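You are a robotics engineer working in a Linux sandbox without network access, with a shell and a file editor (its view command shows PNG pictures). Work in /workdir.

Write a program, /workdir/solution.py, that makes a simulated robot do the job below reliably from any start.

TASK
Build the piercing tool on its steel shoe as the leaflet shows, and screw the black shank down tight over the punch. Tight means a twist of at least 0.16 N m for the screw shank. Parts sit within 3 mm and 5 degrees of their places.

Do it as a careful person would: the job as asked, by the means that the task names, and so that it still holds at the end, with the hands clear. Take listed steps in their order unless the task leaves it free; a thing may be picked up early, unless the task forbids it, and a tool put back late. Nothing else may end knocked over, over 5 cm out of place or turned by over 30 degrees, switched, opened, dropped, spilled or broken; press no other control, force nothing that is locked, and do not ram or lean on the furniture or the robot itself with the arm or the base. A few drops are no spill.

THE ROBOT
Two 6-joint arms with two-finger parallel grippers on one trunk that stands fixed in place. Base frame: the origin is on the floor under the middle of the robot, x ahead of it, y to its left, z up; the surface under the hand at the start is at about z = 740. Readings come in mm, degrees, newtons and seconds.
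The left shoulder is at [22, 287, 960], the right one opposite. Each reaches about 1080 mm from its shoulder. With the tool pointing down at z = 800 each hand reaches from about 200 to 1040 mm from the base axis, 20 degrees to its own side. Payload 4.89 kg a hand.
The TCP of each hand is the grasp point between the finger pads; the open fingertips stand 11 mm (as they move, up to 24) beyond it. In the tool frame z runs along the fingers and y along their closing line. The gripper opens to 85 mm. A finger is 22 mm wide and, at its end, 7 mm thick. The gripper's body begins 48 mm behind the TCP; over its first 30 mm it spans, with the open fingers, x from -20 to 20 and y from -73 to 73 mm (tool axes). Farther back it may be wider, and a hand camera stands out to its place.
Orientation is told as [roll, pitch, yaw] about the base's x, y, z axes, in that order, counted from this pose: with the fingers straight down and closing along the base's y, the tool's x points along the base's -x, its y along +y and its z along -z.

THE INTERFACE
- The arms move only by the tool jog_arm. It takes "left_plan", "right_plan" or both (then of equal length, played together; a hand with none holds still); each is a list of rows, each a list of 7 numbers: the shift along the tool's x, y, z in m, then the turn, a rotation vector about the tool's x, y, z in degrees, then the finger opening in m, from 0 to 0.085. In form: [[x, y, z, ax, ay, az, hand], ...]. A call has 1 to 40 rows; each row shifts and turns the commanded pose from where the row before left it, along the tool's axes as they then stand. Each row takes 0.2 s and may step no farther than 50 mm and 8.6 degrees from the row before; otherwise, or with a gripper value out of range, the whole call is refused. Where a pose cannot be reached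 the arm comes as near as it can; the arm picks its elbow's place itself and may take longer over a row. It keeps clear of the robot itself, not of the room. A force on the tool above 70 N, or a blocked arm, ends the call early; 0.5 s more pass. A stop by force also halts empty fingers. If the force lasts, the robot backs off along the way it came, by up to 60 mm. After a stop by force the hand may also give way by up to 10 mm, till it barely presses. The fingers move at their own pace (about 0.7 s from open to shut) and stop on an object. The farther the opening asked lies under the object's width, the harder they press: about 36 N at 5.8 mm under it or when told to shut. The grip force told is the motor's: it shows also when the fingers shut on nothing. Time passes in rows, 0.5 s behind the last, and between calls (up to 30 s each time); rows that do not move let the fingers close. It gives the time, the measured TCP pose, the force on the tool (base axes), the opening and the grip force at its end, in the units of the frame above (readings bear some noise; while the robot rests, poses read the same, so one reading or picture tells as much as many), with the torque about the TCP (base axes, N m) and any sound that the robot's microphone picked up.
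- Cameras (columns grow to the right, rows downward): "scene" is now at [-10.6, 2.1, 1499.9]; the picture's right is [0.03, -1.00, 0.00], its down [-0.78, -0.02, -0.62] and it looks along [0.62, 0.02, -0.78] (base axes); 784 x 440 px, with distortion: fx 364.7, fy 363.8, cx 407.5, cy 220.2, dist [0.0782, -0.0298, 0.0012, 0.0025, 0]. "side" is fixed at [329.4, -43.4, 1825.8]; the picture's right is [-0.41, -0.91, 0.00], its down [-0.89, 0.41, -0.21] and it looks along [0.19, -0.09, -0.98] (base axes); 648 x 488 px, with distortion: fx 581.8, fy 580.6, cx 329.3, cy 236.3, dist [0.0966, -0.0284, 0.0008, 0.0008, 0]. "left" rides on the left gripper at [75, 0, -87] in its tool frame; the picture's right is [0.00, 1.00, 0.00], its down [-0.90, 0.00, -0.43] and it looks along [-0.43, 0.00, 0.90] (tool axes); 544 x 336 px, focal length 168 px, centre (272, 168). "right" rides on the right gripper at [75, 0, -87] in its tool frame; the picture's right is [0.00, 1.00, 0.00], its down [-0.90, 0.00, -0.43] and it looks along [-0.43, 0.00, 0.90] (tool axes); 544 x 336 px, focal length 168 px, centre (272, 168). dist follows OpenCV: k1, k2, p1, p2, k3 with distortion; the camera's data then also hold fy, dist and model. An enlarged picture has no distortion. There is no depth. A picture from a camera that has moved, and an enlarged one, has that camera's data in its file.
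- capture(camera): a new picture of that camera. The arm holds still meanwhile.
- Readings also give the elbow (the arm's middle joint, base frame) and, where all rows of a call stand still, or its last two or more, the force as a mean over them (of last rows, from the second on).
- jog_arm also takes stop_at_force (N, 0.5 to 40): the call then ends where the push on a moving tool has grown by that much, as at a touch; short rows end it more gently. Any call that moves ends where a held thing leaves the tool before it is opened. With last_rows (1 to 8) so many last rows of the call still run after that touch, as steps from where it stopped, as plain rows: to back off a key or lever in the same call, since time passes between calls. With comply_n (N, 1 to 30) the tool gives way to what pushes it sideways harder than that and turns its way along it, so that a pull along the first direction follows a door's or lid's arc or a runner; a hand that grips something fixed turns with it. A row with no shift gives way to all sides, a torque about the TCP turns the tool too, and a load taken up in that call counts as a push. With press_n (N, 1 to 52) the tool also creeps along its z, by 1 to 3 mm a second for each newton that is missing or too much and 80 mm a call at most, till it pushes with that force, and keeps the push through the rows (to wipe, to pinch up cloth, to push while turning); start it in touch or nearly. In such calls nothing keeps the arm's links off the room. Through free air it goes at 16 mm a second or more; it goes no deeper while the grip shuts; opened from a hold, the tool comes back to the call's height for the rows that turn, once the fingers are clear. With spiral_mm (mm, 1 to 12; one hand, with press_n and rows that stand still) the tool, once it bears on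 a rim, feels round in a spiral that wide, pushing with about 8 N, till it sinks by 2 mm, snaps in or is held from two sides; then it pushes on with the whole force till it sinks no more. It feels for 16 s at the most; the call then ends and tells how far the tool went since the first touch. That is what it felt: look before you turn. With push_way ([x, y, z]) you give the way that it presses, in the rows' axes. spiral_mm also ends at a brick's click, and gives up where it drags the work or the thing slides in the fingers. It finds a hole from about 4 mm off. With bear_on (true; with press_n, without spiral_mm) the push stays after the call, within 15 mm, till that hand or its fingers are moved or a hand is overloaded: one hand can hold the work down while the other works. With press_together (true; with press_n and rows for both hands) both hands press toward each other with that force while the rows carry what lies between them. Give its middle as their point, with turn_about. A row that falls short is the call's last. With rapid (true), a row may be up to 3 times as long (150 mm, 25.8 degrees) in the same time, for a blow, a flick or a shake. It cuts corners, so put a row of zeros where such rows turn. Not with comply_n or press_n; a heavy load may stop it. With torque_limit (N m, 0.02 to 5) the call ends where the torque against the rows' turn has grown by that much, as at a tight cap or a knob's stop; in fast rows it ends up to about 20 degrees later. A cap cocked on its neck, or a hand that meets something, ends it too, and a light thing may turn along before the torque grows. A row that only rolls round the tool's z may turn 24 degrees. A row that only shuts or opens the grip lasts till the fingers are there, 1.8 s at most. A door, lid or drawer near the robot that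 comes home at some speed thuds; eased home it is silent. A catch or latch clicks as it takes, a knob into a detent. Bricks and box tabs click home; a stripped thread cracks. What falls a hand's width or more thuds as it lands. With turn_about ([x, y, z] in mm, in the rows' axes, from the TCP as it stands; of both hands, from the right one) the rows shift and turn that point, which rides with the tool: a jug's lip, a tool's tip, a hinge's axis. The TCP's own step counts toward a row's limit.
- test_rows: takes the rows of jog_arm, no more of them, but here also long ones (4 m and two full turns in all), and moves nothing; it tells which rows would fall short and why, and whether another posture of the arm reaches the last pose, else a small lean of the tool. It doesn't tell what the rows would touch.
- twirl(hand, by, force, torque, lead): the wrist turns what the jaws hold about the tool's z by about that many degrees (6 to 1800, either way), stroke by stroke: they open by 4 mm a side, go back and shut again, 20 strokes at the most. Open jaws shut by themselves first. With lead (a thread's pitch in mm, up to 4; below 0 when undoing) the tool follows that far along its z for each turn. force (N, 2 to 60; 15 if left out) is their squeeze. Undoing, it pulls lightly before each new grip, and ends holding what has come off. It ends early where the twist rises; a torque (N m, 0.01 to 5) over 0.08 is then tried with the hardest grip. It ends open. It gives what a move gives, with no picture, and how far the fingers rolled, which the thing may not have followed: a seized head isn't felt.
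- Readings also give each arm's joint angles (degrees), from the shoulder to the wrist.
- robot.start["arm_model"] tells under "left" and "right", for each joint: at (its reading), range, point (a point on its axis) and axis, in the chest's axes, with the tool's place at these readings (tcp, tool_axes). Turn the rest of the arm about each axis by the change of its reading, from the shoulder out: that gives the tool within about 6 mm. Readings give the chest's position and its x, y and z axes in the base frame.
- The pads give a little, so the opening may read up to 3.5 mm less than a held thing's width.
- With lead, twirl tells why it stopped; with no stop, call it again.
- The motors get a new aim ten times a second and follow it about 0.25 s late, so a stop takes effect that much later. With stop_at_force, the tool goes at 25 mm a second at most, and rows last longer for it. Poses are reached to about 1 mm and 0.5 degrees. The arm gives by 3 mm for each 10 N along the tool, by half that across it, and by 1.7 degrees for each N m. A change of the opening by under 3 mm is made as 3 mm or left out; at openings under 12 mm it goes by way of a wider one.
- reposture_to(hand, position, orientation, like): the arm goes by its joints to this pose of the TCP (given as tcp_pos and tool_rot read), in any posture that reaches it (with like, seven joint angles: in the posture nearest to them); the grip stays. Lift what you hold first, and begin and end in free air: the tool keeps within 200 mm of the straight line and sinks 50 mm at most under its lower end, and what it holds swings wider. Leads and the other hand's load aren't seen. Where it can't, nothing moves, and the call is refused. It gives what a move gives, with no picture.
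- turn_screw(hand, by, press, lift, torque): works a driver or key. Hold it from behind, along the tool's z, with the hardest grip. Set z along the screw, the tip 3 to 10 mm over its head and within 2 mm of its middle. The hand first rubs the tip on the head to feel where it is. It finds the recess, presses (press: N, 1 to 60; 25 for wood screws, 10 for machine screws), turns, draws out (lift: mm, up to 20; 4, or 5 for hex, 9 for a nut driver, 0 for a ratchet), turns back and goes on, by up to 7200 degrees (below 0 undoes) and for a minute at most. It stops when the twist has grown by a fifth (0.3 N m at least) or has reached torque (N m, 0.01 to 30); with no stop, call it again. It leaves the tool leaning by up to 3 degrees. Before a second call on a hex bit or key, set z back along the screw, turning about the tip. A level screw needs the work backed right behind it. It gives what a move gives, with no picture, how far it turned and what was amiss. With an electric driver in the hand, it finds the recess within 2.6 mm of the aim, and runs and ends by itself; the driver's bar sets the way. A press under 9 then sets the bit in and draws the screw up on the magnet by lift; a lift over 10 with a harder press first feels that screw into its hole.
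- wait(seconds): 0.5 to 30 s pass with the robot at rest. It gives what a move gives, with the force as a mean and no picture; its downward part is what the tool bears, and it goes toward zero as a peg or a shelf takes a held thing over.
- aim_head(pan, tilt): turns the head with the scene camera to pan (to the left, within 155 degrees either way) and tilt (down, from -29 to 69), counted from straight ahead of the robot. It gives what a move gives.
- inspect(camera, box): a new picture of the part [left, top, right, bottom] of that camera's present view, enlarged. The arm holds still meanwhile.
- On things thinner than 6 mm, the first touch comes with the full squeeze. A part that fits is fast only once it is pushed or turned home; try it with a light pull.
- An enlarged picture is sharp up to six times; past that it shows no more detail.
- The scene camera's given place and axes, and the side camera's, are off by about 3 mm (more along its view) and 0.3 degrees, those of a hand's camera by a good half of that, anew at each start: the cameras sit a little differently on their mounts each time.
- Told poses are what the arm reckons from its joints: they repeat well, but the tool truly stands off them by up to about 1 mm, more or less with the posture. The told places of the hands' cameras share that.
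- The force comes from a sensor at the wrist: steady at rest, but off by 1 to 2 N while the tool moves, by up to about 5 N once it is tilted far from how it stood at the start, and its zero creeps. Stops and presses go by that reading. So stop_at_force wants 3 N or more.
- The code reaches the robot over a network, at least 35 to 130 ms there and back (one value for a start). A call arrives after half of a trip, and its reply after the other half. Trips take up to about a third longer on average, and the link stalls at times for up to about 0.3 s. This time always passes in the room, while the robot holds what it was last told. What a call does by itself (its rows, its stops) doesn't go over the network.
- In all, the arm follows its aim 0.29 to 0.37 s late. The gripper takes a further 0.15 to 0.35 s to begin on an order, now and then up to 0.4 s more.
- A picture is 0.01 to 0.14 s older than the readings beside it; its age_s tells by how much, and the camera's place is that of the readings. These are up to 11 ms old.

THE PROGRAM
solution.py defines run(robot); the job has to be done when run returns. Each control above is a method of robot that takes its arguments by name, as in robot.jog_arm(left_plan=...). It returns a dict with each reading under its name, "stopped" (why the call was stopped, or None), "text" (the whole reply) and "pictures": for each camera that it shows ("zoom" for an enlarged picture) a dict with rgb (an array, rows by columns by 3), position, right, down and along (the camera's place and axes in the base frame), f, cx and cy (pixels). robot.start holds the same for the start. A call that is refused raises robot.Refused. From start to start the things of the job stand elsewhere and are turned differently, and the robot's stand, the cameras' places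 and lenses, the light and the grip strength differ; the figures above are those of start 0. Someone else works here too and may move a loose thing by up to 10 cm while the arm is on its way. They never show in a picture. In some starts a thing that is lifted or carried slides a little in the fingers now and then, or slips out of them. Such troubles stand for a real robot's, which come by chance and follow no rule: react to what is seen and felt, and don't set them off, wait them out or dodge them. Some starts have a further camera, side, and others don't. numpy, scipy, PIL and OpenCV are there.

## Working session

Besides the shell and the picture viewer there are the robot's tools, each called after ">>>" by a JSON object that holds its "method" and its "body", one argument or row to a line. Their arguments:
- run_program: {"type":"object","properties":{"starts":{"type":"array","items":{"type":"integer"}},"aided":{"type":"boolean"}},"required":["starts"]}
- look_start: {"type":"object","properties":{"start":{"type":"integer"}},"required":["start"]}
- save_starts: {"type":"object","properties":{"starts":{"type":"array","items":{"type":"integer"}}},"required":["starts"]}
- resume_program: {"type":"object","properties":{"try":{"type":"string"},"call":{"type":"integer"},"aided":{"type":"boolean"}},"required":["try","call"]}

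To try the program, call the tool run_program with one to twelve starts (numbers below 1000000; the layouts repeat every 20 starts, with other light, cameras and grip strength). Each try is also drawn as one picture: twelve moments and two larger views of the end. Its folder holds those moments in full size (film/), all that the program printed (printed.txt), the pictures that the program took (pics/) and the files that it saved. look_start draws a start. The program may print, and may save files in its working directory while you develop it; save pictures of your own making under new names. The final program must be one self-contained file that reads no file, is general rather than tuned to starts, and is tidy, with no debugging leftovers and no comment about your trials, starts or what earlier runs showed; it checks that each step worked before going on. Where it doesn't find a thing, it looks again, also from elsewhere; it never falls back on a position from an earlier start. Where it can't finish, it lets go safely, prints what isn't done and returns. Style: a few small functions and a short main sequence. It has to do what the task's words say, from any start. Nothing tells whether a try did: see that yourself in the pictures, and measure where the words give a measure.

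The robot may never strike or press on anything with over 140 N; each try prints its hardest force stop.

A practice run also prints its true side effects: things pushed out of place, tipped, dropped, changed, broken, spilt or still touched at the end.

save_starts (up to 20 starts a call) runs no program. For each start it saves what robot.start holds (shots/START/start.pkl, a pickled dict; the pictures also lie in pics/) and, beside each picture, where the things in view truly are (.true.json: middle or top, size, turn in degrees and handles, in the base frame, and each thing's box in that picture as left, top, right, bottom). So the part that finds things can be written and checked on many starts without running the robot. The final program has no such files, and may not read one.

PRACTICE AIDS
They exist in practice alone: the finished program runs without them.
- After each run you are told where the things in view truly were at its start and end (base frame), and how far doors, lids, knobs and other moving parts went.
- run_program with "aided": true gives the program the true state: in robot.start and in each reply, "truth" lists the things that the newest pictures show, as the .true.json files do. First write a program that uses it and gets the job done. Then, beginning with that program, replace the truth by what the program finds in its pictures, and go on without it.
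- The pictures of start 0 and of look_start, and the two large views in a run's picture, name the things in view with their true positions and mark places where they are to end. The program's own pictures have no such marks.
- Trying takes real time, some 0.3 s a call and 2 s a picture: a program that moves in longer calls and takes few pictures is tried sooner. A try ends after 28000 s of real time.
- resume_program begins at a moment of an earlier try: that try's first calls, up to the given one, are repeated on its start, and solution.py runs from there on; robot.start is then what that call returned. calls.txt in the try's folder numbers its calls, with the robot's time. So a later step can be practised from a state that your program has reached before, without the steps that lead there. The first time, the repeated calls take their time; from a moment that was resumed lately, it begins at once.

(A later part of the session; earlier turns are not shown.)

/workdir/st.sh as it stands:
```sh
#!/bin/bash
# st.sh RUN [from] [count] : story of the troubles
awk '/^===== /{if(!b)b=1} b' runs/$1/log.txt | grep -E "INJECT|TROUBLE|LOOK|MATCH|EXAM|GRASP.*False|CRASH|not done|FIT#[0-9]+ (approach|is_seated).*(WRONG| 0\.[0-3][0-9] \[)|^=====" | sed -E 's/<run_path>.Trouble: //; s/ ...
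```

```bash
cd /workdir && cat src/c_arm.py src/d_cell.py src/f_find.py
```

```text
# ---------------------------------------------------------------- arms

class Trouble(Exception):
    """Something did not work, but may when it is tried again."""


def look(robot, camera, points, fix=np.eye(4)):
    """An enlarged picture of the place where these points are."""
    whole = View(robot.capture(camera=camera)["pictures"][camera])
    uv = whole.pixels(np.asarray(points, float))
    size = np.array(whole.rgb.shape[1::-1])
    box = np.r_[np.clip(uv.min(0) - 4, 0, size - 20), np.clip(uv.max(0) + 4, 20, size)]
    return View(robot.inspect(camera=camera, box=box.astype(int).tolist())["pictures"]["zoom"], fix)


def fingertips(gap):
    """How far the fingertips stand beyond the TCP at this opening."""
    return np.sqrt(57.5 ** 2 - (gap / 2 - 5.5) ** 2) - 33


def clearance(hand, gap, points):
    """The room between points and a hand that comes down along its fingers."""
    x, y, z = carry(inv(hand), points).T
    g, tip = gap / 2, -fingertips(gap)
    boxes = [(-11, 11, g, g + 7.5, tip - 1), (-11, 11, g, g + 15, tip + 8), (-20, 20, g, g + 31, tip + 35),
             (-20, 20, 0, 73, 45), (-45, 45, 0, 73, 75), (-100, -44, 0, 30, 62)]
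    return min(np.hypot(x - x.clip(x0, x1), abs(y) - abs(y).clip(y0, y1))[z > z0].min(initial=99)
               for x0, x1, y0, y1, z0 in boxes)


class Arm:
    FLIP = np.array([-1, 1, -1])  # from the hand's frame to the tool's
    UNDERSIDE = np.array([(0, y, -25) for y in (-35, 0, 35)]
                         + [(x, y, 45) for x in (-85, -40, 0, 30) for y in (-55, 0, 55)])

    def __init__(self, robot, side):
        self.robot, self.side, self.sign = robot, side, 1 if side == "left" else -1
        self.base = np.add(robot.start["chest position"], robot.start["arm_model"][side]["point"][0])[:2]
        self.door, self.home = pose(500, 450 * self.sign, 1060), pose(450, 850 * self.sign, 1080, 30 * self.sign)
        self.gap, self.fix, self.shoe = 60, np.eye(4), None
        self.read(robot.start)

    def read(self, reply):
        self.T = pose(*reply[self.side + "_tcp_pos"], *reply[self.side + "_tool_rot"][::-1])
        self.width = reply[self.side + "_grip_width"]
        return reply.get("stopped")

    def rows(self, goals, step, turn):
        rows, T = [], self.T
        for goal in goals:
            a, b = numbers(T), numbers(goal)
            count = int(max(norm((b - a)[:3]) / step, norm((b - a)[3:]) / turn)) + 1
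            for between in np.linspace(a, b, count + 1)[1:]:
                D, T = inv(T) @ pose(*between), pose(*between)
                rotation = Rotation.from_matrix(D[:3, :3]).as_rotvec(degrees=True)
                rows.append(np.r_[D[:3, 3] * self.FLIP / 1000, rotation * self.FLIP, self.gap / 1000].tolist())
        return rows

    def jog(self, rows, **options):
        """Plays rows and then one that stands still; tells whether they ran to their end."""
        rows = rows + [[0] * 6 + [self.gap / 1000]]
        return not any(self.read(self.robot.jog_arm(**{self.side + "_plan": rows[i:i + 40]}, **options))
                       for i in range(0, len(rows), 40))

    def move(self, *goals, step=45, **options):
        return self.jog(self.rows(goals, step, 7), **options)

    def fingers(self, gap):
        self.gap = gap
        self.jog([])

    def reaches(self, *goals):
        rows = self.rows(goals, 2000, 60)
        return "every row is in reach" in self.robot.test_rows(**{self.side + "_plan": rows})["text"]

    def feel(self):
        """Presses down lightly and feels round in a spiral until the held part sinks."""
        self.jog(self.rows([self.T] * 4, 1, 1), press_n=10, spiral_mm=4, push_way=(-self.T[2, :3] * self.FLIP).tolist())

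    def twirl(self, way, torque):
        """Screws what is between the fingers down (way 1) or up (-1); tells why that ended."""
        for _ in range(4):
            if stopped := self.read(self.robot.twirl(hand=self.side, by=1400 * way, torque=torque, lead=2 * way)):
                return stopped
        return ""

    def look_at(self, thing, margin=12):
        corners = itertools.product((-margin, margin), (-margin, margin), (0,))
        hull = thing.hull()
        return look(self.robot, self.side, np.vstack([hull[hull[:, 2] > thing.rim] + c for c in corners]), self.fix)




# ---------------------------------------------------------------- grasps

LEAN = 62  # the hand's pitch when it stands a part up


class Grasp:
    """A hand at a point of a part; with the hand at that pitch, the part is turned as in rest and can be put down."""

    def __init__(self, part, floor, point, pitch=0, rest=np.eye(4)):
        self.part, self.rest, self.gap = part, rest, 0
        self.width = np.ptp(carry(rest, part.shape.hull)[:, 1])
        from_top = abs(pitch) < 20 and tilt(rest) == 0
        self.is_direct = from_top and not point[0]
        frame = part.T @ pose(*point) @ inv(rest) @ pose(pitch=pitch)
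        sag, roll, upright, z = frame[2]
        height, beyond = z - floor(frame[:3, 3]) - 1.5, 0 if from_top else 10
        self.is_sound = height > beyond / 4 and upright > .45 and sag < .67 and abs(roll) < .55
        beyond = min(beyond, (height - 11 * abs(sag) - (self.width / 2 + 7) * abs(roll)) / max(upright, .1))
        self.hand = frame @ pose(z=fingertips(self.width) - beyond)
        self.held = inv(self.hand) @ part.T

    def bites(self):
        """Whether the pads cover enough of a round part's thickest stretch."""
        x, _, z = carry(self.held, self.part.shape.core).T
        return ((abs(x) < 11) & (z > 1.5 - fingertips(self.width))).sum() > 3

    def before(self, distance):
        """The hand's pose that far short of the part."""
        return self.hand @ pose(z=carry(self.held, self.part.shape.hull)[:, 2].max() + distance)


def grasps(part, floor):
    """Groups of ways to grip a part: from its top, so as to stand it up, and so as to turn it or move it."""
    shape, ways = part.shape, part.alike()

    def group(points, pitch, rests=(np.eye(4),)):
        every = (Grasp(way, floor, point, pitch, rest) for way in ways for point in points for rest in rests)
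        return [grasp for grasp in every if grasp.is_sound and (shape.flat or grasp.bites())]

    top = shape.height - shape.depth
    sideways = [pose(yaw=yaw, pitch=pitch) for yaw in (-90, 90) for pitch in (-90, 90)]
    for pitch in (0, -15):
        yield group([(0, 0, top)], pitch)
    for x in (20, 40) if shape.flat else ():
        yield group([(-x, 0, top), (x, 0, top)], 0)
    yield group([(0, 0, shape.hold)], LEAN)
    if shape.flat:
        yield group([shape.mid], LEAN, [pose(pitch=-90)])
        yield group([(0, 0, shape.hull[:, 2].max() / 2)], LEAN, sideways)
        return
    along = np.arange(shape.core[0, 2] - 5, shape.core[-1, 2] + 6, 6)
    for places, pitch in itertools.product(([shape.hold], along), (0, 28, -28, LEAN)):
        yield group([(0, 0, z) for z in places], pitch, [pose(pitch=-shape.lying), pose(pitch=shape.lying)])
    if shape.height < 70:
        yield group([(0, y, shape.height / 2) for y in (0, -8, 8)], 0, sideways)


# ---------------------------------------------------------------- the bench

class Bench:
    """What stands where, and the two arms, of which one works while the other is parked."""

    def __init__(self, robot):
        self.robot, self.arms, self.arm = robot, [Arm(robot, "left"), Arm(robot, "right")], None
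        self.fixed, self.loose, self.grasp, self.first_map = [], [], None, None
        self.offset = np.zeros(3)  # from where the head sees things to where the hands do

    def missing(self):
        return KIT - Counter(thing.kind for thing in self.fixed + self.loose)

    def is_near(self, point):
        """Whether a point lies in this job's part of the table, clear of the wall and of the other kits."""
        x, y = point[:2] - self.fixed[0].mid[:2]
        return -370 < x < 270 and -420 < y < 550

    def is_new(self, thing, *views):
        """Whether a match may be a part of this kit that is not yet known."""
        return (self.is_near(thing.mid) and any(view.has_colour(thing) for view in views)
                and all(thing.distance(other) > 7 for other in self.fixed + self.loose if other.kind == thing.kind))

    def points(self, but=None):
        return np.vstack([np.zeros((0, 3))] + [thing.hull() for thing in self.fixed + self.loose if thing is not but])

    def floor(self, point, margin=5):
        """The height of the table, or of a flat thing, under a point."""
        tops = [thing.T[2, 3] + thing.shape.height for thing in self.fixed + self.loose
                if thing.shape.flat and all(abs(carry(inv(thing.T), point)[:2]) < thing.shape.half + margin)]
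        return max([TABLE] + [top for top in tops if top < point[2]])

    def nearest(self, *points):
        """The arms, the handier one for these points first."""
        return sorted(self.arms, key=lambda arm: max(norm(p[:2] - arm.base) for p in points) - 60 * (arm is self.arm))

    def use(self, arm):
        """Parks the working arm and brings in another, or none."""
        if self.arm not in (arm, None):
            self.arm.move(raised(self.arm.T, max(20, 920 - self.arm.T[2, 3])), self.arm.door, self.arm.home)
        if arm not in (self.arm, None):
            arm.move(arm.door)
        self.arm = arm

    def travel(self, goal):
        """Takes the hand, with what it holds, over whatever is in the way."""
        arm, heights = self.arm, np.full((200, 300), TABLE)
        body = arm.UNDERSIDE
        if self.grasp:
            body = np.r_[body, carry(self.grasp.held, self.grasp.part.shape.hull)]

        def cells(points):
            return tuple((points[:, :2] / 10 + (50, 150)).astype(int).T)

        def lowest(T):
            points = carry(T, body)
            return T[2, 3] + (heights[cells(points)] - points[:, 2]).max() + 25

        points = self.points()
        np.maximum.at(heights, cells(points), points[:, 2])
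        heights = maximum_filter(heights, 7)
        step = 28 if self.grasp else 45
        a, b = numbers(arm.T), numbers(goal)
        way = np.linspace(a, b, int(max(norm((b - a)[:2]) / step, norm((b - a)[3:]) / 7)) + 2)
        z = np.array([lowest(pose(*stop)) for stop in way]).clip(min(a[2], b[2]) if self.grasp else way[:, 2])
        z[0], z[-1] = max(z[0], a[2]), max(z[-1], b[2])
        way[:, 2] = np.minimum(np.maximum.accumulate(z), np.maximum.accumulate(z[::-1])[::-1])
        if not arm.move(*[pose(*stop) for stop in way], goal, step=step + 1):
            raise Trouble("the arm was stopped on its way")
        if norm((arm.T - goal)[:3, 3]) > 3:
            arm.move(goal, step=10)

    def choose(self, options, hands, gap, least, rise=40, but=None):
        """Of options with these hand poses, the one in reach that leaves the most room and the wrist at ease."""
        points, rated = self.points(but), []
        for option, hand in zip(options, hands):
            out = hand[:2, 3] - self.arm.base
            yaw, room = numbers(hand)[3], clearance(hand, gap, points)
            if room >= least and abs(yaw) < 166:
                rated.append((abs(yaw - bearing(out) * (norm(out) > 850)) / 1000 - min(room, 10), option, hand))
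        rated.sort(key=lambda entry: entry[0])
        return next((option for _, option, hand in rated if self.arm.reaches(raised(hand, rise), hand)), None)

# ---------------------------------------------------------------- finding things

KIT = Counter(block=1, plate=1, stripper=1, spring=2, bush=2, button=1, shank=1, pillar=2, punch=1, pin=1)
SLOTS = {"pillar": ((-63, -21, 21, 63), 6), "punch": ((-21, 21), 6), "pin": ((-63, 63), 20)}  # in the block


def corners(low, high):
    return list(itertools.product(*zip(low, high), (TABLE, TABLE + 60)))


def head_map(bench):
    bench.use(None)
    tiles = [corners((x, y), (x + 370, y + 620)) for x in (250, 590) for y in (-600, -20)]
    chart = Map([look(bench.robot, "scene", tile) for tile in tiles], (280, -560), (960, 600))
    chart.eye += bench.offset
    return chart


def hand_map(bench, hand, span):
    bench.travel(hand)
    low, high = hand[:2, 3] - span, hand[:2, 3] + span
    return Map([look(bench.robot, bench.arm.side, corners(low, high), bench.arm.fix)], low, high)


def apart(things, distance, count):
    """The first few things that differ by that distance from each other."""
    chosen = []
    for thing in things:
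        if len(chosen) < count and all(thing.distance(other) > distance for other in chosen):
            chosen.append(thing)
    return chosen


def in_block(bench, kind):
    """The poses that a kind of part may have in the holes of the block."""
    places, z = SLOTS.get(kind, ((), 0))
    return [Thing(kind, block.T @ pose(x, 0, z), TABLE + 30)
            for block in bench.loose if block.kind == "block" for x in places]


def laid_out(bench, chart, kind):
    """The likeliest pose, and its score, of a part that lies as it is laid out; or nothing."""
    found = in_block(bench, kind) if kind in SLOTS else scan(chart, kind)
    found = apart((thing for thing in found if bench.is_new(thing, chart)), 6, 8)
    fits = [fit([chart], thing, (3, 3, 0, 0 if thing.rim else 3, 0, 0)) for thing in found]
    scored = [(thing, score if thing.rim else chart.score(thing, 1., chart.open)) for thing, score in fits]
    return sorted(scored, key=lambda pair: -pair[1])[:1]


def take_stock(bench):
    """Notes the parts that plainly lie as they are laid out."""
    chart = bench.first_map = head_map(bench)
    chart.hide(*bench.fixed)
    for kind in bench.missing().elements():
        for thing, score in laid_out(bench, chart, kind):
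            if score > (.35 if thing.rim else .5):
                bench.loose.append(thing)
                chart.hide(thing)


def settled(bench, thing):
    """A thing as it would rest on what is under it."""
    pitch = min((0, thing.shape.lying, 180), key=lambda pitch: abs(pitch - tilt(thing.T)))
    turn = pose(yaw=bearing(thing.T[:, 2 if pitch % 180 else 0]), pitch=pitch)
    return thing.at(pose(*thing.mid[:2], bench.floor(thing.mid, 0)) @ thing.shape.resting(turn))


def best_fit(bench, views, likely):
    """The pose near one of these that the views show best, one at rest by preference; or None."""
    turn = max(6, 300 / likely[0].shape.radius)
    fits = [fit(views, thing, (6, 6, 6, *[0 if thing.rim else turn] * 3)) for thing in likely]
    at_rest = [fit(views, settled(bench, thing), (6, 6, 0, 6, 0, 0)) for thing, _ in fits if not thing.rim]
    for part, score in sorted(fits + [(thing, 1.15 * score) for thing, score in at_rest], key=lambda pair: -pair[1]):
        lowest = min(part.hull(), key=lambda point: point[2])
        is_sunk = lowest[2] < bench.floor((*lowest[:2], part.mid[2]), -8) - 4 and part.shape.flat
        if score > .4 and not is_sunk and bench.is_new(part, *views):
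            upright = pose(*part.mid, bearing(part.T[:, 0])) @ pose(*-part.shape.mid)
            return part.at(upright) if tilt(part.T) < (2 if part.shape.flat else 5) else part


def measure(bench, likely):
    """Looks closely from three sides; gives the best fit of these poses of a part, or None."""
    first, views = likely[0], []
    bench.use(bench.nearest(first.mid)[0])
    for yaw in (100, 0, -100):
        bench.travel(pose(*first.mid[:2], max(920, first.hull()[:, 2].max() + 75), yaw))
        views.append(bench.arm.look_at(first, 20))
    return best_fit(bench, views, likely)


def guesses(bench, charts, place, kind, seat):
    """Likely poses of a part near a place: turned any way, in the block, or stuck over its seat."""
    shape, known, points = SHAPES[kind], bench.points(), []
    for tile in place + 45 * np.array([(-1, -1), (-1, 1), (1, -1), (1, 1)]):
        top = min(known[norm(known[:, :2] - tile, axis=1) < 70, 2].max(initial=TABLE), TABLE + 120)
        points += [np.r_[tile, z] for z in np.arange(TABLE + 12, top + min(shape.radius, 57) + 14, 28)]
    found = search(charts, kind, shape.turns(7 if shape.flat else 5), points, grid(44, 44, 14))
    found = apart((thing for thing in found if thing.hull()[:, 2].min() > TABLE - 12), 8, 16)
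    fits = [fit(charts, thing, (3, 3, 3, *[200 / shape.radius] * 3))[0] for thing in found]
    scored = [(thing, np.mean([chart.score(thing, 1., chart.open) for chart in charts])) for thing in fits]
    stuck = [seat.shifted((0, 0, z)) for z in np.arange(0, TABLE + 125 - seat.T[2, 3], 5) if seat.kind == kind]
    scored += [fit(charts, thing, (1.5, 1.5, 3, 0, 0, 0))
               for thing in in_block(bench, kind) + stuck if norm(thing.mid[:2] - place) < 100]
    scored.sort(key=lambda pair: -pair[1])
    return [thing for thing, score in scored if score > .27 and bench.is_new(thing, *charts)]


def examine(bench, place, seat):
    """Looks down on a place from three sides, and notes the missing parts that are there."""
    bench.use(bench.nearest(place)[0])
    charts = [hand_map(bench, pose(*place, 940, yaw), 100) for yaw in (-100, 0, 100)]
    for kind in bench.missing().elements():
        for chart in charts:
            chart.hide(*bench.fixed, *bench.loose)
        likely = guesses(bench, charts, place, kind, seat)
        for first in apart(likely, 30, 2):
            if part := measure(bench, apart((thing for thing in likely if thing.distance(first) < 30), 4, 6)):
                bench.loose.append(part)
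                break


def likely_places(bench):
    """Checks the known parts from the head; gives where to look first for the missing ones."""
    chart = head_map(bench)
    for thing in list(bench.loose):
        if fit([chart], thing, (3, 3, 0, 0, 0, 0))[1] < .35:
            bench.loose.remove(thing)
            bench.loose += filter(None, [measure(bench, [thing])])
    chart.hide(*bench.fixed, *bench.loose)
    seen = [thing.mid[:2] for kind in bench.missing() for thing, score in laid_out(bench, chart, kind) if score > .35]
    chart.keep_changes(bench.first_map)
    changed = list(filter(bench.is_near, chart.busiest()))
    return changed[:1] + seen + changed[1:2] + [bench.fixed[0].mid[:2] + (50, 0)] + changed[2:4]


def find(bench, seat):
    """A loose part for this seat. Missing parts are sought in likely places, and this one all over the table."""
    def parts():
        return [thing for thing in bench.loose if thing.kind == seat.kind]

    likely, visited = likely_places(bench) if bench.missing() else [], []
    everywhere = sorted(grid(170, 340, step=170) - (70, 0), key=norm) + bench.fixed[0].mid[:2]
    for count, place in enumerate([*likely, *everywhere]):
        if not bench.missing() or count >= len(likely) and parts():
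            break
        if all(norm(place - other) > 45 for other in visited):
            visited.append(place)
            examine(bench, place, seat)
    if not parts():
        raise Trouble(f"the {seat.kind} is not to be seen")
    return min(parts(), key=lambda part: norm((part.mid - seat.mid)[:2]))


def wide_maps(bench):
    """Maps of the table's middle: from the head, and then from each hand."""
    yield head_map(bench)
    for arm in bench.arms:
        bench.use(arm)
        yield hand_map(bench, pose(680, 50 * arm.sign, 1060), 200)


def find_shoe(bench):
    """Finds the shoe and the leaflet behind it, and measures the shoe with both hands' cameras."""
    for chart in wide_maps(bench):
        shoe, score = fit([chart], scan(chart, "shoe")[0], (1.5, 1.5, 0, 3, 0, 0))
        if score > .5:
            break
    else:
        raise Trouble("the shoe is not to be seen")
    behind = np.array([shoe.mid[0] + 210, shoe.mid[1], TABLE])
    leaflet = search([chart], "leaflet", [pose(yaw=yaw / 2) for yaw in range(-20, 21)], [behind], grid(40, 120, 0))[0]
    bench.fixed = [shoe, leaflet]
    for arm in bench.arms[::-1]:
        bench.use(arm)
        calibrate(bench, shoe)
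    bench.offset += (bench.arm.shoe - shoe.T)[:3, 3]
    bench.fixed[0] = shoe.at(bench.arm.shoe)


def calibrate(bench, shoe):
    """Measures the shoe, and how the hand's camera truly sits, from three views of the shoe."""
    arm, views = bench.arm, []
    for place in ((0, 0, 130, 0), (0, -25, 80, -80), (0, 25, 80, 80)):
        bench.travel(shoe.T @ pose(*place))
        views.append(arm.look_at(shoe))
        if len(views) == 1:
            shoe, _ = fit(views, shoe, (12, 12, 0, 3, 0, 0))

    def unpack(q):
        return pose(*q[:3], *q[3:6] / 3), shoe.T @ pose(q[6], q[7], 0, q[8])

    def cost(q, blur):
        fix, T = unpack(q)
        for view in views:
            view.correct(fix)
        return (.002 * q[:3] @ q[:3] + .02 * q[3:6] @ q[3:6]
                - sum(view.support(shoe.shape.marks, T, blur) for view in views))

    q = np.zeros(9)
    for blur in (6., 3., 1.5, 1.):
        q = minimize(cost, q, (blur,), "L-BFGS-B", options={"eps": .01, "maxiter": 40}).x
    if cost(q, 1.) > -3:
        raise Trouble("the shoe is not where it was seen")
    arm.fix, arm.shoe = unpack(q)
```

```bash
cd /workdir && cat src/e_work.py; cat dev/harness.py dev/scatter2.py
```

```text
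# ---------------------------------------------------------------- handling

def plan_seat(bench, grasp, seat):
    """The turn of a part in its seat that suits the hand, or None if it cannot go there with this grasp."""
    goals = [seat.T @ pose(yaw=yaw) for yaw in range(0, 360, 180 if seat.shape.flat else 15) if grasp.is_direct]
    return bench.choose(goals, [goal @ inv(grasp.held) for goal in goals], grasp.width + 12, .1, seat.entry + 25)


def plan_grasp(bench, part, seat):
    """The best grasp in reach, or None; if there is one, a grasp that can take the part straight to its seat."""
    found = []
    for least, spare in ((3, 14), (1, 7), (.1, 7)):
        for group in filter(None, grasps(part, bench.floor)):
            gap = group[0].width + spare
            if grasp := bench.choose(group, [grasp.hand for grasp in group], gap, least, but=part):
                grasp.gap = gap
                found.append(grasp)
                if not grasp.is_direct:
                    return found[0]
                if plan_seat(bench, grasp, seat) is not None:
                    return grasp
    return found[0] if found else None


def approach(bench, part, seat):
    """Brings the open hand before a part and looks at it closely; gives the grasp."""
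    arm = bench.arm
    turn = 4 if part.shape.flat else 10 if 30 < tilt(part.T) < 150 else 0
    for _ in range(3):
        grasp = plan_grasp(bench, part, seat)
        if not grasp:
            raise Trouble(f"the {part.kind} cannot be gripped")
        arm.gap = grasp.gap
        bench.travel(grasp.before(50))
        seen, score = fit([arm.look_at(part, 14)], grasp.part, (9, 9, 0, turn, 0, 0))
        bench.loose.remove(part)
        if score < (.45 if part.shape.flat else .3):
            raise Trouble(f"the {part.kind} is not where it was seen")
        grasp.hand = seen.T @ inv(grasp.held)
        if norm(seen.mid - part.mid) < 4:
            break
        bench.loose.append(part := seen)
    else:
        raise Trouble(f"the {part.kind} does not lie still")
    return grasp


def grip(bench, grasp):
    arm = bench.arm
    arm.move(grasp.before(28))
    if not arm.move(grasp.hand, step=4, stop_at_force=6):
        raise Trouble(f"the fingers met something at the {grasp.part.kind}")
    arm.fingers(0)
    if abs(arm.width - grasp.width) > 3.5:
        arm.fingers(grasp.gap)
        raise Trouble(f"the fingers did not close on the {grasp.part.kind}")
    x, _, z, _, pitch, _ = numbers(inv(arm.T) @ grasp.hand)
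    grasp.held = pose(x, 0, z, 0, pitch) @ grasp.held


def pick(bench, part, seat):
    arm, grasp = bench.arm, approach(bench, part, seat)
    grip(bench, grasp)
    if part.kind == "shank" and norm(part.mid - seat.mid) < 9:
        arm.twirl(-1, torque=.6)
        arm.fingers(0)
    bench.grasp = grasp
    arm.move(raised(arm.T, 30), step=10)
    check_grip(bench)


def check_grip(bench):
    if bench.arm.width < 4:
        raise Trouble(f"the {bench.grasp.part.kind} has slipped out of the fingers")


def bring(bench, goal, height):
    """Carries the held part to that height over its goal, allowing for how it has slid in the fingers."""
    arm, grasp = bench.arm, bench.grasp
    bench.travel(raised(goal, height + 20) @ inv(grasp.held))
    check_grip(bench)
    part = Thing(grasp.part.kind, arm.T @ grasp.held)
    seen, score = fit([arm.look_at(part)], part, (0, 1.5, 7.5, 0, 6, 0), arm.T @ pose(z=-18), stiff=.03)
    if score > .4:
        grasp.held = inv(arm.T) @ seen.T
    arm.move(raised(goal, height) @ inv(grasp.held), step=5, stop_at_force=8)
    centre(bench, goal)


def centre(bench, goal):
    for _ in range(3):
        miss = (goal - bench.arm.T @ bench.grasp.held)[:2, 3]
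        if norm(miss) > .6:
            bench.arm.move(pose(*miss * .8) @ bench.arm.T)
    check_grip(bench)


def lower(bench, goal, force):
    """Lowers the held part until it bears on something; gives its height over the goal."""
    def height():
        return (bench.arm.T @ bench.grasp.held - goal)[2, 3]

    if height() > -2:
        bench.arm.move(raised(bench.arm.T, -height() - 3), step=2, stop_at_force=force)
    check_grip(bench)
    return height()


def release(bench, back):
    arm, bench.grasp = bench.arm, None
    arm.fingers(min(85, arm.width + 12))
    arm.move(arm.T @ pose(z=back), step=12)


def set_down(bench):
    """Puts the held part on a free place of the table, upright if the grasp allows it; gives it as it then lies."""
    arm, grasp = bench.arm, bench.grasp
    resting = grasp.part.shape.resting(pose(yaw=90 * arm.sign) @ grasp.rest)
    points = bench.points()[:, :2]
    spots = sorted(itertools.product(range(380, 600, 30), np.arange(-90, 330, 30) * arm.sign),
                   key=lambda spot: norm(spot - arm.T[:2, 3]) / 100 - min(120, norm(points - spot, axis=1).min()))
    for goal in (pose(*spot, TABLE) @ resting for spot in spots):
        if bench.choose([True], [goal @ inv(grasp.held)], 60, 10):
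            bring(bench, goal, 8)
            lower(bench, goal, 4)
            release(bench, 50)
            return Thing(grasp.part.kind, goal)
    raise Trouble("there is no free place on the table")


def drag(bench, part):
    """Draws a part that cannot be gripped towards open ground, with the shut fingers pressed on it."""
    arm, hull, others = bench.arm, part.hull(), KDTree(bench.points(but=part)[:, :2])
    way = max((pose(yaw=yaw)[:3, 0] for yaw in range(0, 360, 15)),
              key=lambda way: sum(others.query((hull + way * far)[:, :2])[0].min() for far in (15, 30, 60)))
    top = hull[norm((hull - part.mid)[:, :2], axis=1) < 25, 2].max() + fingertips(0)
    hands = [pose(*part.mid[:2] + aside, top, yaw) for aside in grid(6, 6, step=6) for yaw in range(-150, 180, 30)]
    hand = bench.choose(hands, hands, 0, .5, but=part)
    if hand is None:
        raise Trouble(f"the {part.kind} is out of reach")
    arm.gap = 0
    bench.travel(raised(hand, 25))
    bench.loose.remove(part)
    arm.move(raised(hand, -8), step=2, stop_at_force=5)
    arm.move(pose(*way * 60) @ arm.T, step=5, press_n=14)
    arm.move(raised(arm.T, 30), step=10)


def insert(bench, goal, entry):
    """Lowers the held part into its seat, feeling for the way in where it catches."""
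    arm = bench.arm
    bring(bench, goal, entry + 5)
    for attempt in range(7):
        if lower(bench, goal, 6) < 5.5 or lower(bench, goal, 8) < 5.5:
            return
        if attempt % 2:
            arm.move(raised(arm.T, 3))
            centre(bench, goal)
        elif attempt < 6:
            arm.feel()
    arm.move(raised(arm.T, (goal - arm.T @ bench.grasp.held)[2, 3] + entry + 10), step=8)
    raise Trouble(f"the {bench.grasp.part.kind} does not go in")


def screw_down(bench, goal, entry):
    insert(bench, raised(goal, THREAD), entry - THREAD)
    bench.grasp = None
    if "rose to the torque" not in bench.arm.twirl(1, torque=.25):
        raise Trouble("the shank does not get tight")


def is_seated(bench, part):
    """Looks from where the hand is and, in doubt, from three sides."""
    seen, score = fit([bench.arm.look_at(part)], part, (1.5, 1.5, 6, 0, 0, 0), stiff=.03)
    if score < .5 or abs(seen.mid[2] - part.mid[2]) > 2:
        seen = measure(bench, [part])
    return seen is not None and norm((seen.mid - part.mid)[:2]) < 4.5 and -7 < seen.mid[2] - part.mid[2] < 3


# ---------------------------------------------------------------- the job

THREAD = 6.4  # how far the shank sinks as it is screwed down
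# kind, its foot's place on the shoe, the height at which it begins to enter, and that of the hole's rim
STEPS = [
    ("pin", pose(31, -26, 11), 25, 25),
    ("button", pose(0, 0, 15), 25, 25),
    ("pillar", pose(0, -55, 5), 25, 25),
    ("pillar", pose(0, 55, 5), 25, 25),
    ("stripper", pose(0, 0, 39, 90), 118, 0),
    ("spring", pose(0, -55, 51), 118, 0),
    ("spring", pose(0, 55, 51), 118, 0),
    ("plate", pose(0, 0, 83, 90), 118, 0),
    ("bush", pose(0, -55, 84), 118, 97),
    ("bush", pose(0, 55, 84), 118, 97),
    ("punch", pose(0, 0, 43), 105, 104),
    ("shank", pose(0, 0, 97), 117, 0),
]


def begin(bench):
    for arm in bench.arms:
        if arm is not bench.arm:
            arm.move(arm.home)
    bench.robot.aim_head(pan=0, tilt=52)
    find_shoe(bench)
    take_stock(bench)
    return True


def build_in(bench, kind, place, entry, rim):
    """Takes a part to its seat, or one move nearer to that; tells whether it is seated."""
    seat = Thing(kind, bench.fixed[0].T @ place, rim and TABLE + rim)
    seat.entry = entry - place[2, 3]
    part = find(bench, seat)
    for arm in bench.nearest(part.mid, seat.mid):
        bench.use(arm)
        if plan_grasp(bench, part, seat):
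            break
    else:
        bench.use(bench.nearest(part.mid)[0])
        return drag(bench, part)
    seat.T = arm.shoe @ place
    pick(bench, part, seat)
    goal = plan_seat(bench, bench.grasp, seat)
    if goal is None:
        return bench.loose.append(set_down(bench))
    (screw_down if kind == "shank" else insert)(bench, goal, seat.entry)
    release(bench, part.shape.depth + 18)
    if not is_seated(bench, seat.at(goal)):
        raise Trouble(f"the {kind} is not in its seat")
    bench.fixed.append(seat.at(goal))
    return True


def square_up(bench):
    """Tightening may twist the plate within the play of the pillars; tells whether it is square, or turns it back."""
    arm, ends = bench.arm, []
    bushes = [Thing(kind, arm.shoe @ place, TABLE + rim) for kind, place, _, rim in STEPS if kind == "bush"]
    bench.travel(arm.shoe @ pose(z=180))
    for bush in bushes:
        seen, score = fit([arm.look_at(bush)], bush, (4.5, 4.5, 0, 0, 0, 0))
        if score < .4:
            raise Trouble("a bush is not to be seen in the plate")
        ends.append(seen.mid)
    if all(norm(end - bush.mid) < 1.8 for end, bush in zip(ends, bushes)):
        return True
    square = arm.shoe @ pose(0, 0, 83, 90 * arm.sign)
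    twisted = pose(*np.mean(ends, 0)[:2], square[2, 3], bearing((ends[1] - ends[0]) * arm.sign))
    grasp = Grasp(Thing("plate", twisted), bench.floor, (0, 0, 6))
    arm.gap = grasp.gap = grasp.width + 14
    bench.travel(grasp.before(70))
    grip(bench, grasp)
    arm.move(square @ inv(grasp.held), step=1)
    release(bench, 60)
    return False


def recover(bench):
    """Puts down what the hand still holds, or draws the empty hand back."""
    arm = bench.arm
    if bench.grasp and arm.jog([]) and arm.width > 4:
        try:
            return set_down(bench)
        except Trouble as trouble:
            print(trouble)
            arm.move(raised(arm.T, TABLE - arm.T[2, 3]), step=5, stop_at_force=4)
            release(bench, 0)
    bench.grasp = None
    if arm and arm.T[2, 3] < 950:
        arm.move(arm.T @ pose(z=40), step=10)


def persist(bench, action, *details):
    for _ in range(10):
        try:
            if action(bench, *details):
                return True
        except (Trouble, bench.robot.Refused) as trouble:
            print(trouble)
            recover(bench)
    return False


def run(robot):
    bench, steps = Bench(robot), list(STEPS)
    if persist(bench, begin):
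        while steps and persist(bench, build_in, *steps[0]):
            steps.pop(0)
    if steps:
        print("not done:", ", ".join(step[0] for step in steps))
    elif not persist(bench, square_up):
        print("not done: setting the plate square")
    bench.use(None)


# ================================================================ practice harness (not part of the final file)
import pickle as _pk, time as _time, traceback as _tb
np.set_printoptions(suppress=True, linewidth=200)
_LOG=open('log.txt','w'); _print=print
def print(*a): _print(*a,file=_LOG,flush=True)
_NAMES={'stop pin':'pin','die button':'button','guide pillar':'pillar','stripper plate':'stripper','die spring':'spring','punch plate':'plate','guide bush':'bush','piercing punch':'punch','screw shank':'shank','die shoe':'shoe','pillar block':'block','leaflet':'leaflet'}
class _S: n=0; truth=[]; bench=None; drops={}; rng=None; maps=0; last=None; saved=0
def _who(skip=2):
    return '>'.join(f.name for f in _tb.extract_stack()[:-skip] if f.name not in ('run','_run0','persist','<genexpr>','<listcomp>','<module>','jog','call','<lambda>','_wrap','build_in') and 'solution' in f.filename)[-40:]
class _Robot:
    def __init__(s,r): s.r=r; s.start=r.start; s.Refused=r.Refused
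    def __getattr__(s,name):
        def call(**kw):
            side=next((k[:-5] for k in kw if k.endswith('_plan')),kw.get('hand'))
            b=_S.bench
            if name=='jog_arm' and b and b.grasp and _S.drops.get(b.grasp.part.kind,0)>0 and _who().endswith(_DROP_IN) and len(kw[side+'_plan'])>3:
                _S.drops[b.grasp.part.kind]-=1
                rows=kw[side+'_plan']; k=int(_S.rng.integers(0,len(rows)-1))
                rows=[list(r) for r in rows[:k+4]]
                for r in rows[k:]: r[6]=min(.085,(b.arm.width+7)/1000)
                print(f'INJECT drop {b.grasp.part.kind} row {k}/{len(kw[side+"_plan"])}')
                s.r.jog_arm(**{side+'_plan':rows}); _S.n+=2
                rep=dict(s.r.jog_arm(**{side+'_plan':[[0]*7]})); rep['stopped']='injected drop'
            else:
                rep=getattr(s.r,name)(**kw); _S.n+=1
            if name in('capture','inspect') and 'truth' in rep: _S.truth=(_S.truth+list(rep['truth']))[-130:]; _S.last=rep['truth']
            if side and name!='test_rows':
                st=(rep['stopped'] or '').replace('the force on the tool changed','force').replace('stopped in row ','STOP')[:70]
                print(f"   #{_S.n} {side[0]} t={rep['clock']:.0f} {_who()} p={rep[side+'_tcp_pos']} r={rep[side+'_tool_rot']} F={rep[side+'_wrist_force']} w={rep[side+'_grip_width']} {st}")
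            return rep
        return call
def _err(t,truth):
    c=[(np.array(x['centre'])-[0,0,4*(t.kind=='plate')]-t.mid,x['tilt']) for x in truth or [] if _NAMES.get(x['name'])==t.kind]
    if not c: return ''
    e,tl=min(c,key=lambda p:norm(p[0])); return f'err={e.round(1)} tilt={tl}'+(' WRONG' if norm(e)>6 and t.kind!='leaflet' else '')
def _draw(view,things,name):
    im=np.ascontiguousarray(view.rgb[:,:,::-1])
    for t in things:
        for u,v in view.pixels(carry(t.T,t.edges(view)[:,:3])):
            if 0<=u<im.shape[1]-1 and 0<=v<im.shape[0]-1: im[int(round(v)),int(round(u))]=(0,0,255)
    cv2.imwrite(name,im[::-1,::-1] if isinstance(view,Map) else im,[cv2.IMWRITE_JPEG_QUALITY,92])
_fit=fit
def _dv(v): return dict(rgb=cv2.imencode('.png',v.rgb)[1],f=v.f,centre=v.centre,axes=v.axes,eye=v.eye)
def fit(views,thing,span,pivot=None,stiff=0.0):
    t,sc=_fit(views,thing,span,pivot,stiff); view=views[0]
    who=_who().split('>')[-1]
    if who=='best_fit': _S.views=views; _S.fits.append((sc,t))
    elif not isinstance(view,Map):
        print(f'  FIT#{_S.n} {who} {t.kind} {sc:.2f} {t.T[:3,3].round(1)} tilt {tilt(t.T):.0f} yaw {bearing(t.T[:,0]):.1f} moved={(t.mid-thing.mid).round(1)} {_err(t,_S.last)}')
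        _draw(view,[t],f'fit{_S.n:04d}_{who}_{t.kind}.jpg')
        if _SAVE: _pk.dump(dict(views=[_dv(v) for v in views],kind=t.kind,T0=thing.T,T=t.T,rim=t.rim,span=span,pivot=pivot,truth=_S.last,hand=_S.bench.arm.T,who=who),open(f'fit{_S.n:04d}.pkl','wb'))
    return t,sc
def _known(b): return dict(fixed=[(t.kind,t.T,t.rim) for t in b.fixed],loose=[(t.kind,t.T,t.rim) for t in b.loose])
_examine=examine
def examine(bench,place,seat):
    t0=_time.process_time(); _S.wide=[]; known=_known(bench); print('  LOOK',np.round(place),dict(bench.missing())); _examine(bench,place,seat); print(f'  examine took {_time.process_time()-t0:.0f} s')
    _pk.dump(dict(maps=_S.wide,place=place,seat=(seat.kind,seat.T,seat.rim),truth=_S.truth,**known),open(f'wide{_S.n:04d}.pkl','wb'))
_measure=measure
def measure(bench,likely):
    _S.fits=[]; part=_measure(bench,likely); sc,t=max(_S.fits,key=lambda p:p[0]); t=part or t
    print(f'  EXAM#{_S.n} {t.kind} {"YES" if part else "no"} {sc:.2f} {t.mid.round().astype(int)} tilt {tilt(t.T):.0f} {_err(t,_S.truth).replace("WRONG","WRONG"*bool(part))}',' '.join(f'{s:.2f}@{tilt(x.T):.0f}' for s,x in sorted(_S.fits,key=lambda p:-p[0])[:5]))
    for i,v in enumerate(_S.views): _draw(v,[t],f'exam{_S.n:04d}_{i}.jpg')
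    _pk.dump(dict(views=[_dv(v) for v in _S.views],likely=[(t.kind,t.T,t.rim) for t in likely],truth=_S.truth,**_known(bench)),open(f'exam{_S.n:04d}.pkl','wb'))
    return part
_guesses=guesses
def guesses(bench,charts,place,kind,seat):
    t0=_time.process_time(); got=_guesses(bench,charts,place,kind,seat); out=apart(got,30,3)
    print('  MATCH',kind,' | '.join(f'{np.mean([c.score(x) for c in charts]):.2f} {x.mid.round().astype(int)} {tilt(x.T):.0f}' for x in out),_err(out[0],_S.truth) if out else 'NONE',f'({_time.process_time()-t0:.0f} s)')
    return got
_laid=laid_out
def laid_out(bench,chart,kind):
    got=_laid(bench,chart,kind); print('  STOCK',kind,*[f'{s:.2f} {x.mid.round().astype(int)} {_err(x,_S.truth)}' for x,s in got]); return got
_Map0=Map.__init__
def _mapinit(s,views,low,high):
    _Map0(s,views,low,high); b=_S.bench
    if 'examine' in _who(): return _S.wide.append(dict(views=[_dv(v) for v in views],low=low,high=high,truth=[]))
    name=f'map{_S.n:04d}'; print(f' MAP#{_S.n}',low,high,'missing',dict(b.missing()))
    if b.fixed or _SAVE: _pk.dump(dict(views=[_dv(v) for v in views],low=low,high=high,offset=b.offset,truth=_S.truth,**_known(b)),open(name+'.pkl','wb'))
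    _draw(s,b.fixed+b.loose,name+'.jpg')
Map.__init__=_mapinit
_likely=likely_places
def likely_places(bench):
    _S.truth=[]; return _likely(bench)
_grip=grip
def grip(bench,g):
    print(f'  GRASP {g.part.kind} tilt {tilt(g.part.T):.0f} hand {numbers(g.hand).round().astype(int)} rest {tilt(g.rest):.0f} width {g.width:.0f} direct {g.is_direct} gap {g.gap:.0f}'); _grip(bench,g)
_Bench0=Bench.__init__
def _benchinit(s,robot): _Bench0(s,robot); _S.bench=s
Bench.__init__=_benchinit
_build=build_in
def build_in(bench,kind,*a):
    if getattr(_S,'skip',0): _S.skip-=1; return True
    print(f'===== {kind} #{_S.n}')
    _pk.dump(dict(offset=bench.offset,arms=[(a.fix,a.shoe,a.gap) for a in bench.arms],arm=bench.arm and bench.arm.side,**_known(bench)),open(f'state{_S.n:04d}.pkl','wb'))
    if not _S.saved: _S.saved=1; _pk.dump(dict(rgb=cv2.imencode('.png',bench.first_map.rgb)[1],open=np.packbits(bench.first_map.open),shape=bench.first_map.open.shape),open('first.pkl','wb'))
    return _build(bench,kind,*a)
_begin=begin
def begin(bench):
    if not _RESUME: return _begin(bench)
    d=_pk.load(open(f'/workdir/runs/{_RESUME[0]}/state{_RESUME[1]:04d}.pkl','rb')); f=_pk.load(open(f'/workdir/runs/{_RESUME[0]}/first.pkl','rb')); _S.n=_RESUME[1]
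    bench.offset=d['offset']; bench.fixed=[Thing(*k) for k in d['fixed']]; bench.loose=[Thing(*k) for k in d['loose']]
    for a,v in zip(bench.arms,d['arms']):
        a.fix,a.shoe,a.gap=v
        if a.side==d['arm']: bench.arm=a
    class F: rgb=cv2.imdecode(f['rgb'],1); open=np.unpackbits(f['open'])[:f['shape'][0]*f['shape'][1]].reshape(f['shape'])
    bench.first_map=F; return True
_cal=calibrate
def calibrate(bench,shoe):
    global minimize
    m0=minimize; R=[]
    def minimize(*a,**k): R.append(m0(*a,**k)); return R[-1]
    try: _cal(bench,shoe)
    finally: minimize=m0; print('  CALIB',round(R[-1].fun,2),R[-1].x.round(2))
_recover=recover
def recover(bench):
    print('TROUBLE',_tb.format_exc().strip().split('\n')[-1]); _recover(bench)
_run0=run
def run(robot):
    if _RESUME:
        d=_pk.load(open(f'/workdir/runs/{_RESUME[0]}/state{_RESUME[1]:04d}.pkl','rb')); _S.skip=len(d['fixed'])-2
        s0=_pk.load(open('/workdir/shots/0/start.pkl','rb'))
        for k in ('arm_model','chest position'): robot.start.setdefault(k,s0[k])
    _S.rng=np.random.default_rng(_SEED if _RESUME else _SEED+int(np.sum(robot.start['pictures']['scene']['rgb']))); 
    _S.drops={k:1 for k in _S.rng.permutation(_DROP_KINDS)[:_DROPS]} if _DROPS else {}
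    try: _run0(_Robot(robot))
    except Exception: print('CRASH',_tb.format_exc())
    print('END', _S.n)
    _print(sum('TROUBLE' in l for l in open('log.txt')),'troubles;',[l.strip() for l in open('log.txt') if l.startswith(('not done','CRASH'))])

_begin2=begin
def begin(bench):
    _begin2(bench); rng=np.random.default_rng(_SEED+int(np.sum(bench.robot.start['pictures']['scene']['rgb']))); S=bench.fixed[0].mid
    for part in [t for k in _SCATTER for t in bench.loose if t.kind==k]:
        try:
            seat=Thing(part.kind,pose(*S[:2],800)); seat.entry=10
            bench.use(bench.nearest(part.mid,S)[0]); pick(bench,part,seat); arm=bench.arm
            p=part.mid[:2]+(S-part.mid)[:2]*rng.uniform(.2,1)+rng.uniform(-50,50,2); p[0]=min(p[0],S[0]+130)
            bench.travel(pose(*p,830+part.shape.height-part.shape.depth,rng.uniform(-80,80),rng.uniform(15,35)))
            bench.grasp=None; arm.fingers(60); arm.move(raised(arm.T,40))
            bench.fixed.append(Thing('pillar',pose(*p,TABLE-60)))
        except Trouble as e: print('TROUBLE',e); recover(bench)
    del bench.fixed[2:]
    return True
```

```bash
cd /workdir && grep -n "STOP\|stopped" runs/021_start8/log.txt | grep -v "lower\|grip\|twirl\|bring" | cut -c1-220 | head -30; ./st.sh 021_start8 1 400 | grep -v "LOOK\|MATCH\|EXAM.* no " | head -70
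```

```text
113:   #166 l t=280 ind>examine>examine>hand_map>travel>move p=[843.1, 10.4, 944.0] r=[1.0, 0.3, -70.1] F=[-0.2, -0.5, -1.8] w=59.6 STOP8 (left hand): the force on the tool passed its limit at 79 N (the
114:the arm was stopped on its way
115:TROUBLE <run_path>.Trouble: the arm was stopped on its way
132:   #190 l t=323 ind>examine>examine>hand_map>travel>move p=[844.7, 10.4, 952.0] r=[1.1, -3.9, -37.6] F=[-1.5, 2.4, -1.2] w=60.1 STOP13 (left hand): the force on the tool passed its limit at 81 N (th
133:the arm was stopped on its way
134:TROUBLE <run_path>.Trouble: the arm was stopped on its way
176:   #249 l t=509 mine>examine>measure>measure>travel>move p=[863.3, -33.7, 926.9] r=[-2.2, 5.6, 97.1] F=[-0.9, 1.3, -0.8] w=60.5 STOP3 (left hand): the arm was blocked (hand on the other arm); the co
208:   #307 l t=677 mine>examine>measure>measure>travel>move p=[833.2, -24.5, 915.5] r=[-1.6, 3.2, -3.2] F=[8.2, -1.6, -0.2] w=60.7 STOP4 (left hand): the force on the tool passed its limit at 82 N (the
209:the arm was stopped on its way
210:TROUBLE <run_path>.Trouble: the arm was stopped on its way
232:   #344 l t=745 ind>examine>examine>hand_map>travel>move p=[841.5, -45.6, 944.7] r=[-0.4, -4.0, -21.5] F=[-3.9, 2.5, 0.5] w=60.1 STOP14 (left hand): the force on the tool passed its limit at 75 N (th
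233:the arm was stopped on its way
234:TROUBLE <run_path>.Trouble: the arm was stopped on its way
263:   #393 l t=846 mine>examine>measure>measure>travel>move p=[828.1, -34.5, 907.0] r=[-1.2, 2.2, -5.0] F=[0.5, -1.3, 0.4] w=60.1 STOP4 (right hand): the force on the tool passed its limit at 84 N (th
264:the arm was stopped on its way
265:TROUBLE <run_path>.Trouble: the arm was stopped on its way
290:   #438 l t=942 mine>examine>measure>measure>travel>move p=[822.2, -30.5, 912.8] r=[-1.7, 3.8, -25.9] F=[3.2, 0.0, 2.7] w=60.1 STOP8 (left hand): the force on the tool passed its limit at 77 N (the
291:the arm was stopped on its way
292:TROUBLE <run_path>.Trouble: the arm was stopped on its way
666:   #990 l t=2324 drag>move p=[892.1, 100.2, 787.7] r=[0.1, -0.1, -0.1] F=[-0.4, -0.2, 0.0] w=0.0 STOP12 (left hand): force by as much as was asked; the commanded pose 
===== pin #142
 EXAM#161 spring YES 0.89 [611 293 756] tilt 0 err=[ 0.3 -0.1 0. ] tilt=0 0.89@0 0.89@0
TROUBLE the arm was stopped on its way
===== pin #167
 EXAM#186 spring YES 0.90 [611 293 756] tilt 0 err=[ 0.3 -0.1 0. ] tilt=0 0.90@0 0.89@0
TROUBLE the arm was stopped on its way
===== pin #190
 EXAM#268 pillar YES 0.52 [764 26 748] tilt 90 err=[0.4 0.5 0. ] tilt=90 0.52@90 0.52@90 0.51@90 0.51@90 0.51@90
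 EXAM#298 punch YES 0.72 [855 8 746] tilt 87 err=[ 0.3 -0.1 0.1] tilt=87 0.72@88 0.71@87 0.71@87 0.71@87 0.68@91
TROUBLE the arm was stopped on its way
===== pin #308
 EXAM#327 spring YES 0.87 [650 140 756] tilt 0 err=[0.1 0.6 0. ] tilt=0 0.87@0 0.87@0
 EXAM#336 spring YES 0.90 [611 293 756] tilt 0 err=[ 0.5 -0.1 0. ] tilt=0 0.90@0 0.90@0
TROUBLE the arm was stopped on its way
===== pin #345
 EXAM#364 spring YES 0.87 [650 140 756] tilt 0 err=[0. 0.6 0. ] tilt=0 0.87@0 0.87@0
 EXAM#373 spring YES 0.88 [611 293 756] tilt 0 err=[ 0.4 -0.2 0. ] tilt=0 0.88@0 0.88@0
TROUBLE the arm was stopped on its way
===== pin #394
 EXAM#413 spring YES 0.88 [650 141 756] tilt 0 err=[0. 0.5 0. ] tilt=0 0.88@0 0.88@0
 EXAM#422 spring YES 0.89 [611 293 756] tilt 0 err=[ 0.4 -0.2 0. ] tilt=0 0.89@0 0.89@0
TROUBLE the arm was stopped on its way
===== pin #439
 EXAM#458 spring YES 0.85 [650 141 756] tilt 0 err=[0. 0.5 0. ] tilt=0 0.85@0 0.84@0
 EXAM#467 spring YES 0.89 [611 293 756] tilt 0 err=[ 0.5 -0. 0. ] tilt=0 0.89@0 0.89@0
 EXAM#487 bush YES 0.81 [828 -37 752] tilt 0 err=[-0.4 0.5 -0.5] tilt=0 0.81@0 0.81@0 0.81@0 0.81@2 0.81@0
 EXAM#537 shank YES 0.69 [ 521 -114 757] tilt 102 err=[-0.3 -0.8 0. ] tilt=102 0.69@102 0.69@102 0.69@102 0.69@101 0.67@102
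 EXAM#575 pillar YES 0.56 [865 123 748] tilt 90 err=[0.5 0.2 0. ] tilt=90 0.56@90 0.56@90 0.55@90 0.55@90 0.55@90
 EXAM#616 bush YES 0.74 [ 691 -135 778] tilt 82 err=[ 0.6 -1. 0.4] tilt=82 0.74@82 0.55@90 0.27@153 0.21@12 0.20@7
 EXAM#625 pin YES 0.71 [680 -74 765] tilt 65 err=[-0.1 -0.7 -0.5] tilt=114 0.71@65 0.70@65 0.70@115 0.50@94 0.44@82
 GRASP pin tilt 115 hand [674 -69 793 -43 25 0] rest 90 width 10 direct False gap 24
===== pin #643
 GRASP pin tilt 90 hand [ 407 -223 768 89 -28 0] rest 0 width 10 direct False gap 24
===== pillar #703
 GRASP pillar tilt 90 hand [773 21 768 160 -28 0] rest 0 width 16 direct False gap 30
===== pillar #722
TROUBLE the pillar does not go in
===== pillar #782
 EXAM#801 pillar YES 0.56 [865 123 748] tilt 90 err=[0.5 0.4 0. ] tilt=90 0.56@90 0.55@90
 EXAM#848 pillar YES 0.71 [ 409 -208 796] tilt 0 err=[ 0.6 -0.6 -0.5] tilt=0 0.71@0 0.71@0 0.70@0 0.70@0 0.70@0
TROUBLE the pillar does not go in
===== pillar #906
 EXAM#925 pillar YES 0.53 [866 123 748] tilt 90 err=[0.4 0.4 0. ] tilt=90 0.53@90 0.53@90
 EXAM#983 pillar YES 0.44 [898 95 748] tilt 90 err=[-32. 28.3 0. ] tilt=90 WRONG 0.44@89 0.43@90 0.43@90 0.42@90
===== pillar #992
 EXAM#1011 pillar YES 0.55 [865 123 748] tilt 90 err=[0.7 0.3 0. ] tilt=90 0.55@90 0.55@90
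 EXAM#1074 pillar YES 0.41 [ 954 -263 748] tilt 90 err=[-87.5 385.7 0. ] tilt=90 WRONG 0.41@87 0.41@94 0.39@90 0.39@90 0.31@83
 FIT#1084 approach pillar 0.41 [ 898.6 -263.3 748. ] tilt 90 yaw -158.9 moved=[ 1.4 -4.5 0. ] err=[-88.9 390.1 0. ] tilt=90 WRONG
 FIT#1090 approach pillar 0.40 [ 898.8 -263.1 748. ] tilt 90 yaw -159.4 moved=[ 0.2 -0.3 0. ] err=[-89.1 390.4 0. ] tilt=90 WRONG
 GRASP pillar tilt 90 hand [ 895 -263 766 -4 0 0] rest 90 width 16 direct False gap 30
TROUBLE the fingers met something at the pillar
===== pillar #1093
 EXAM#1112 pillar YES 0.54 [865 123 748] tilt 90 err=[0.5 0.2 0. ] tilt=90 0.54@90 0.53@90
 EXAM#1199 pillar YES 0.75 [ 409 -208 796] tilt 0 err=[ 0.7 -0.2 -0.5] tilt=0 0.75@0 0.75@0 0.75@0 0.75@0 0.74@0
TROUBLE the pillar does not go in
===== pillar #1252
 EXAM#1271 pillar YES 0.54 [866 123 748] tilt 90 err=[0.4 0.2 0. ] tilt=90 0.54@90 0.53@90
 EXAM#1340 pillar YES 0.42 [ 643 -105 762] tilt 91 err=[-232.7 -105.1 33.9] tilt=0 WRONG 0.42@91 0.24@90
===== pillar #1349
 EXAM#1368 pillar YES 0.54 [866 123 748] tilt 90 err=[0.4 0.3 0. ] tilt=90 0.54@90 0.54@90
 EXAM#1487 pillar YES 0.78 [ 409 -210 796] tilt 0 err=[ 0.9 -0.3 -0.5] tilt=0 0.78@0 0.77@0 0.77@0 0.77@0 0.77@0
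TROUBLE the pillar does not go in
===== pillar #1543
 EXAM#1562 pillar YES 0.51 [866 123 748] tilt 90 err=[0.4 0.1 0. ] tilt=90 0.51@90 0.51@90
 EXAM#1640 pillar YES 0.42 [ 643 -105 762] tilt 90 err=[-232.6 -102. 34.2] tilt=0 WRONG 0.42@90 0.24@90
===== pillar #1649
 EXAM#1668 pillar YES 0.55 [866 123 748] tilt 90 err=[0.5 0.2 0. ] tilt=90 0.55@90 0.54@90
 GRASP pillar tilt 90 hand [864 120 766 63 0 0] rest 90 width 16 direct False gap 30
not done: pillar, pillar, stripper, spring, spring, plate, bush, bush, punch, shank
```

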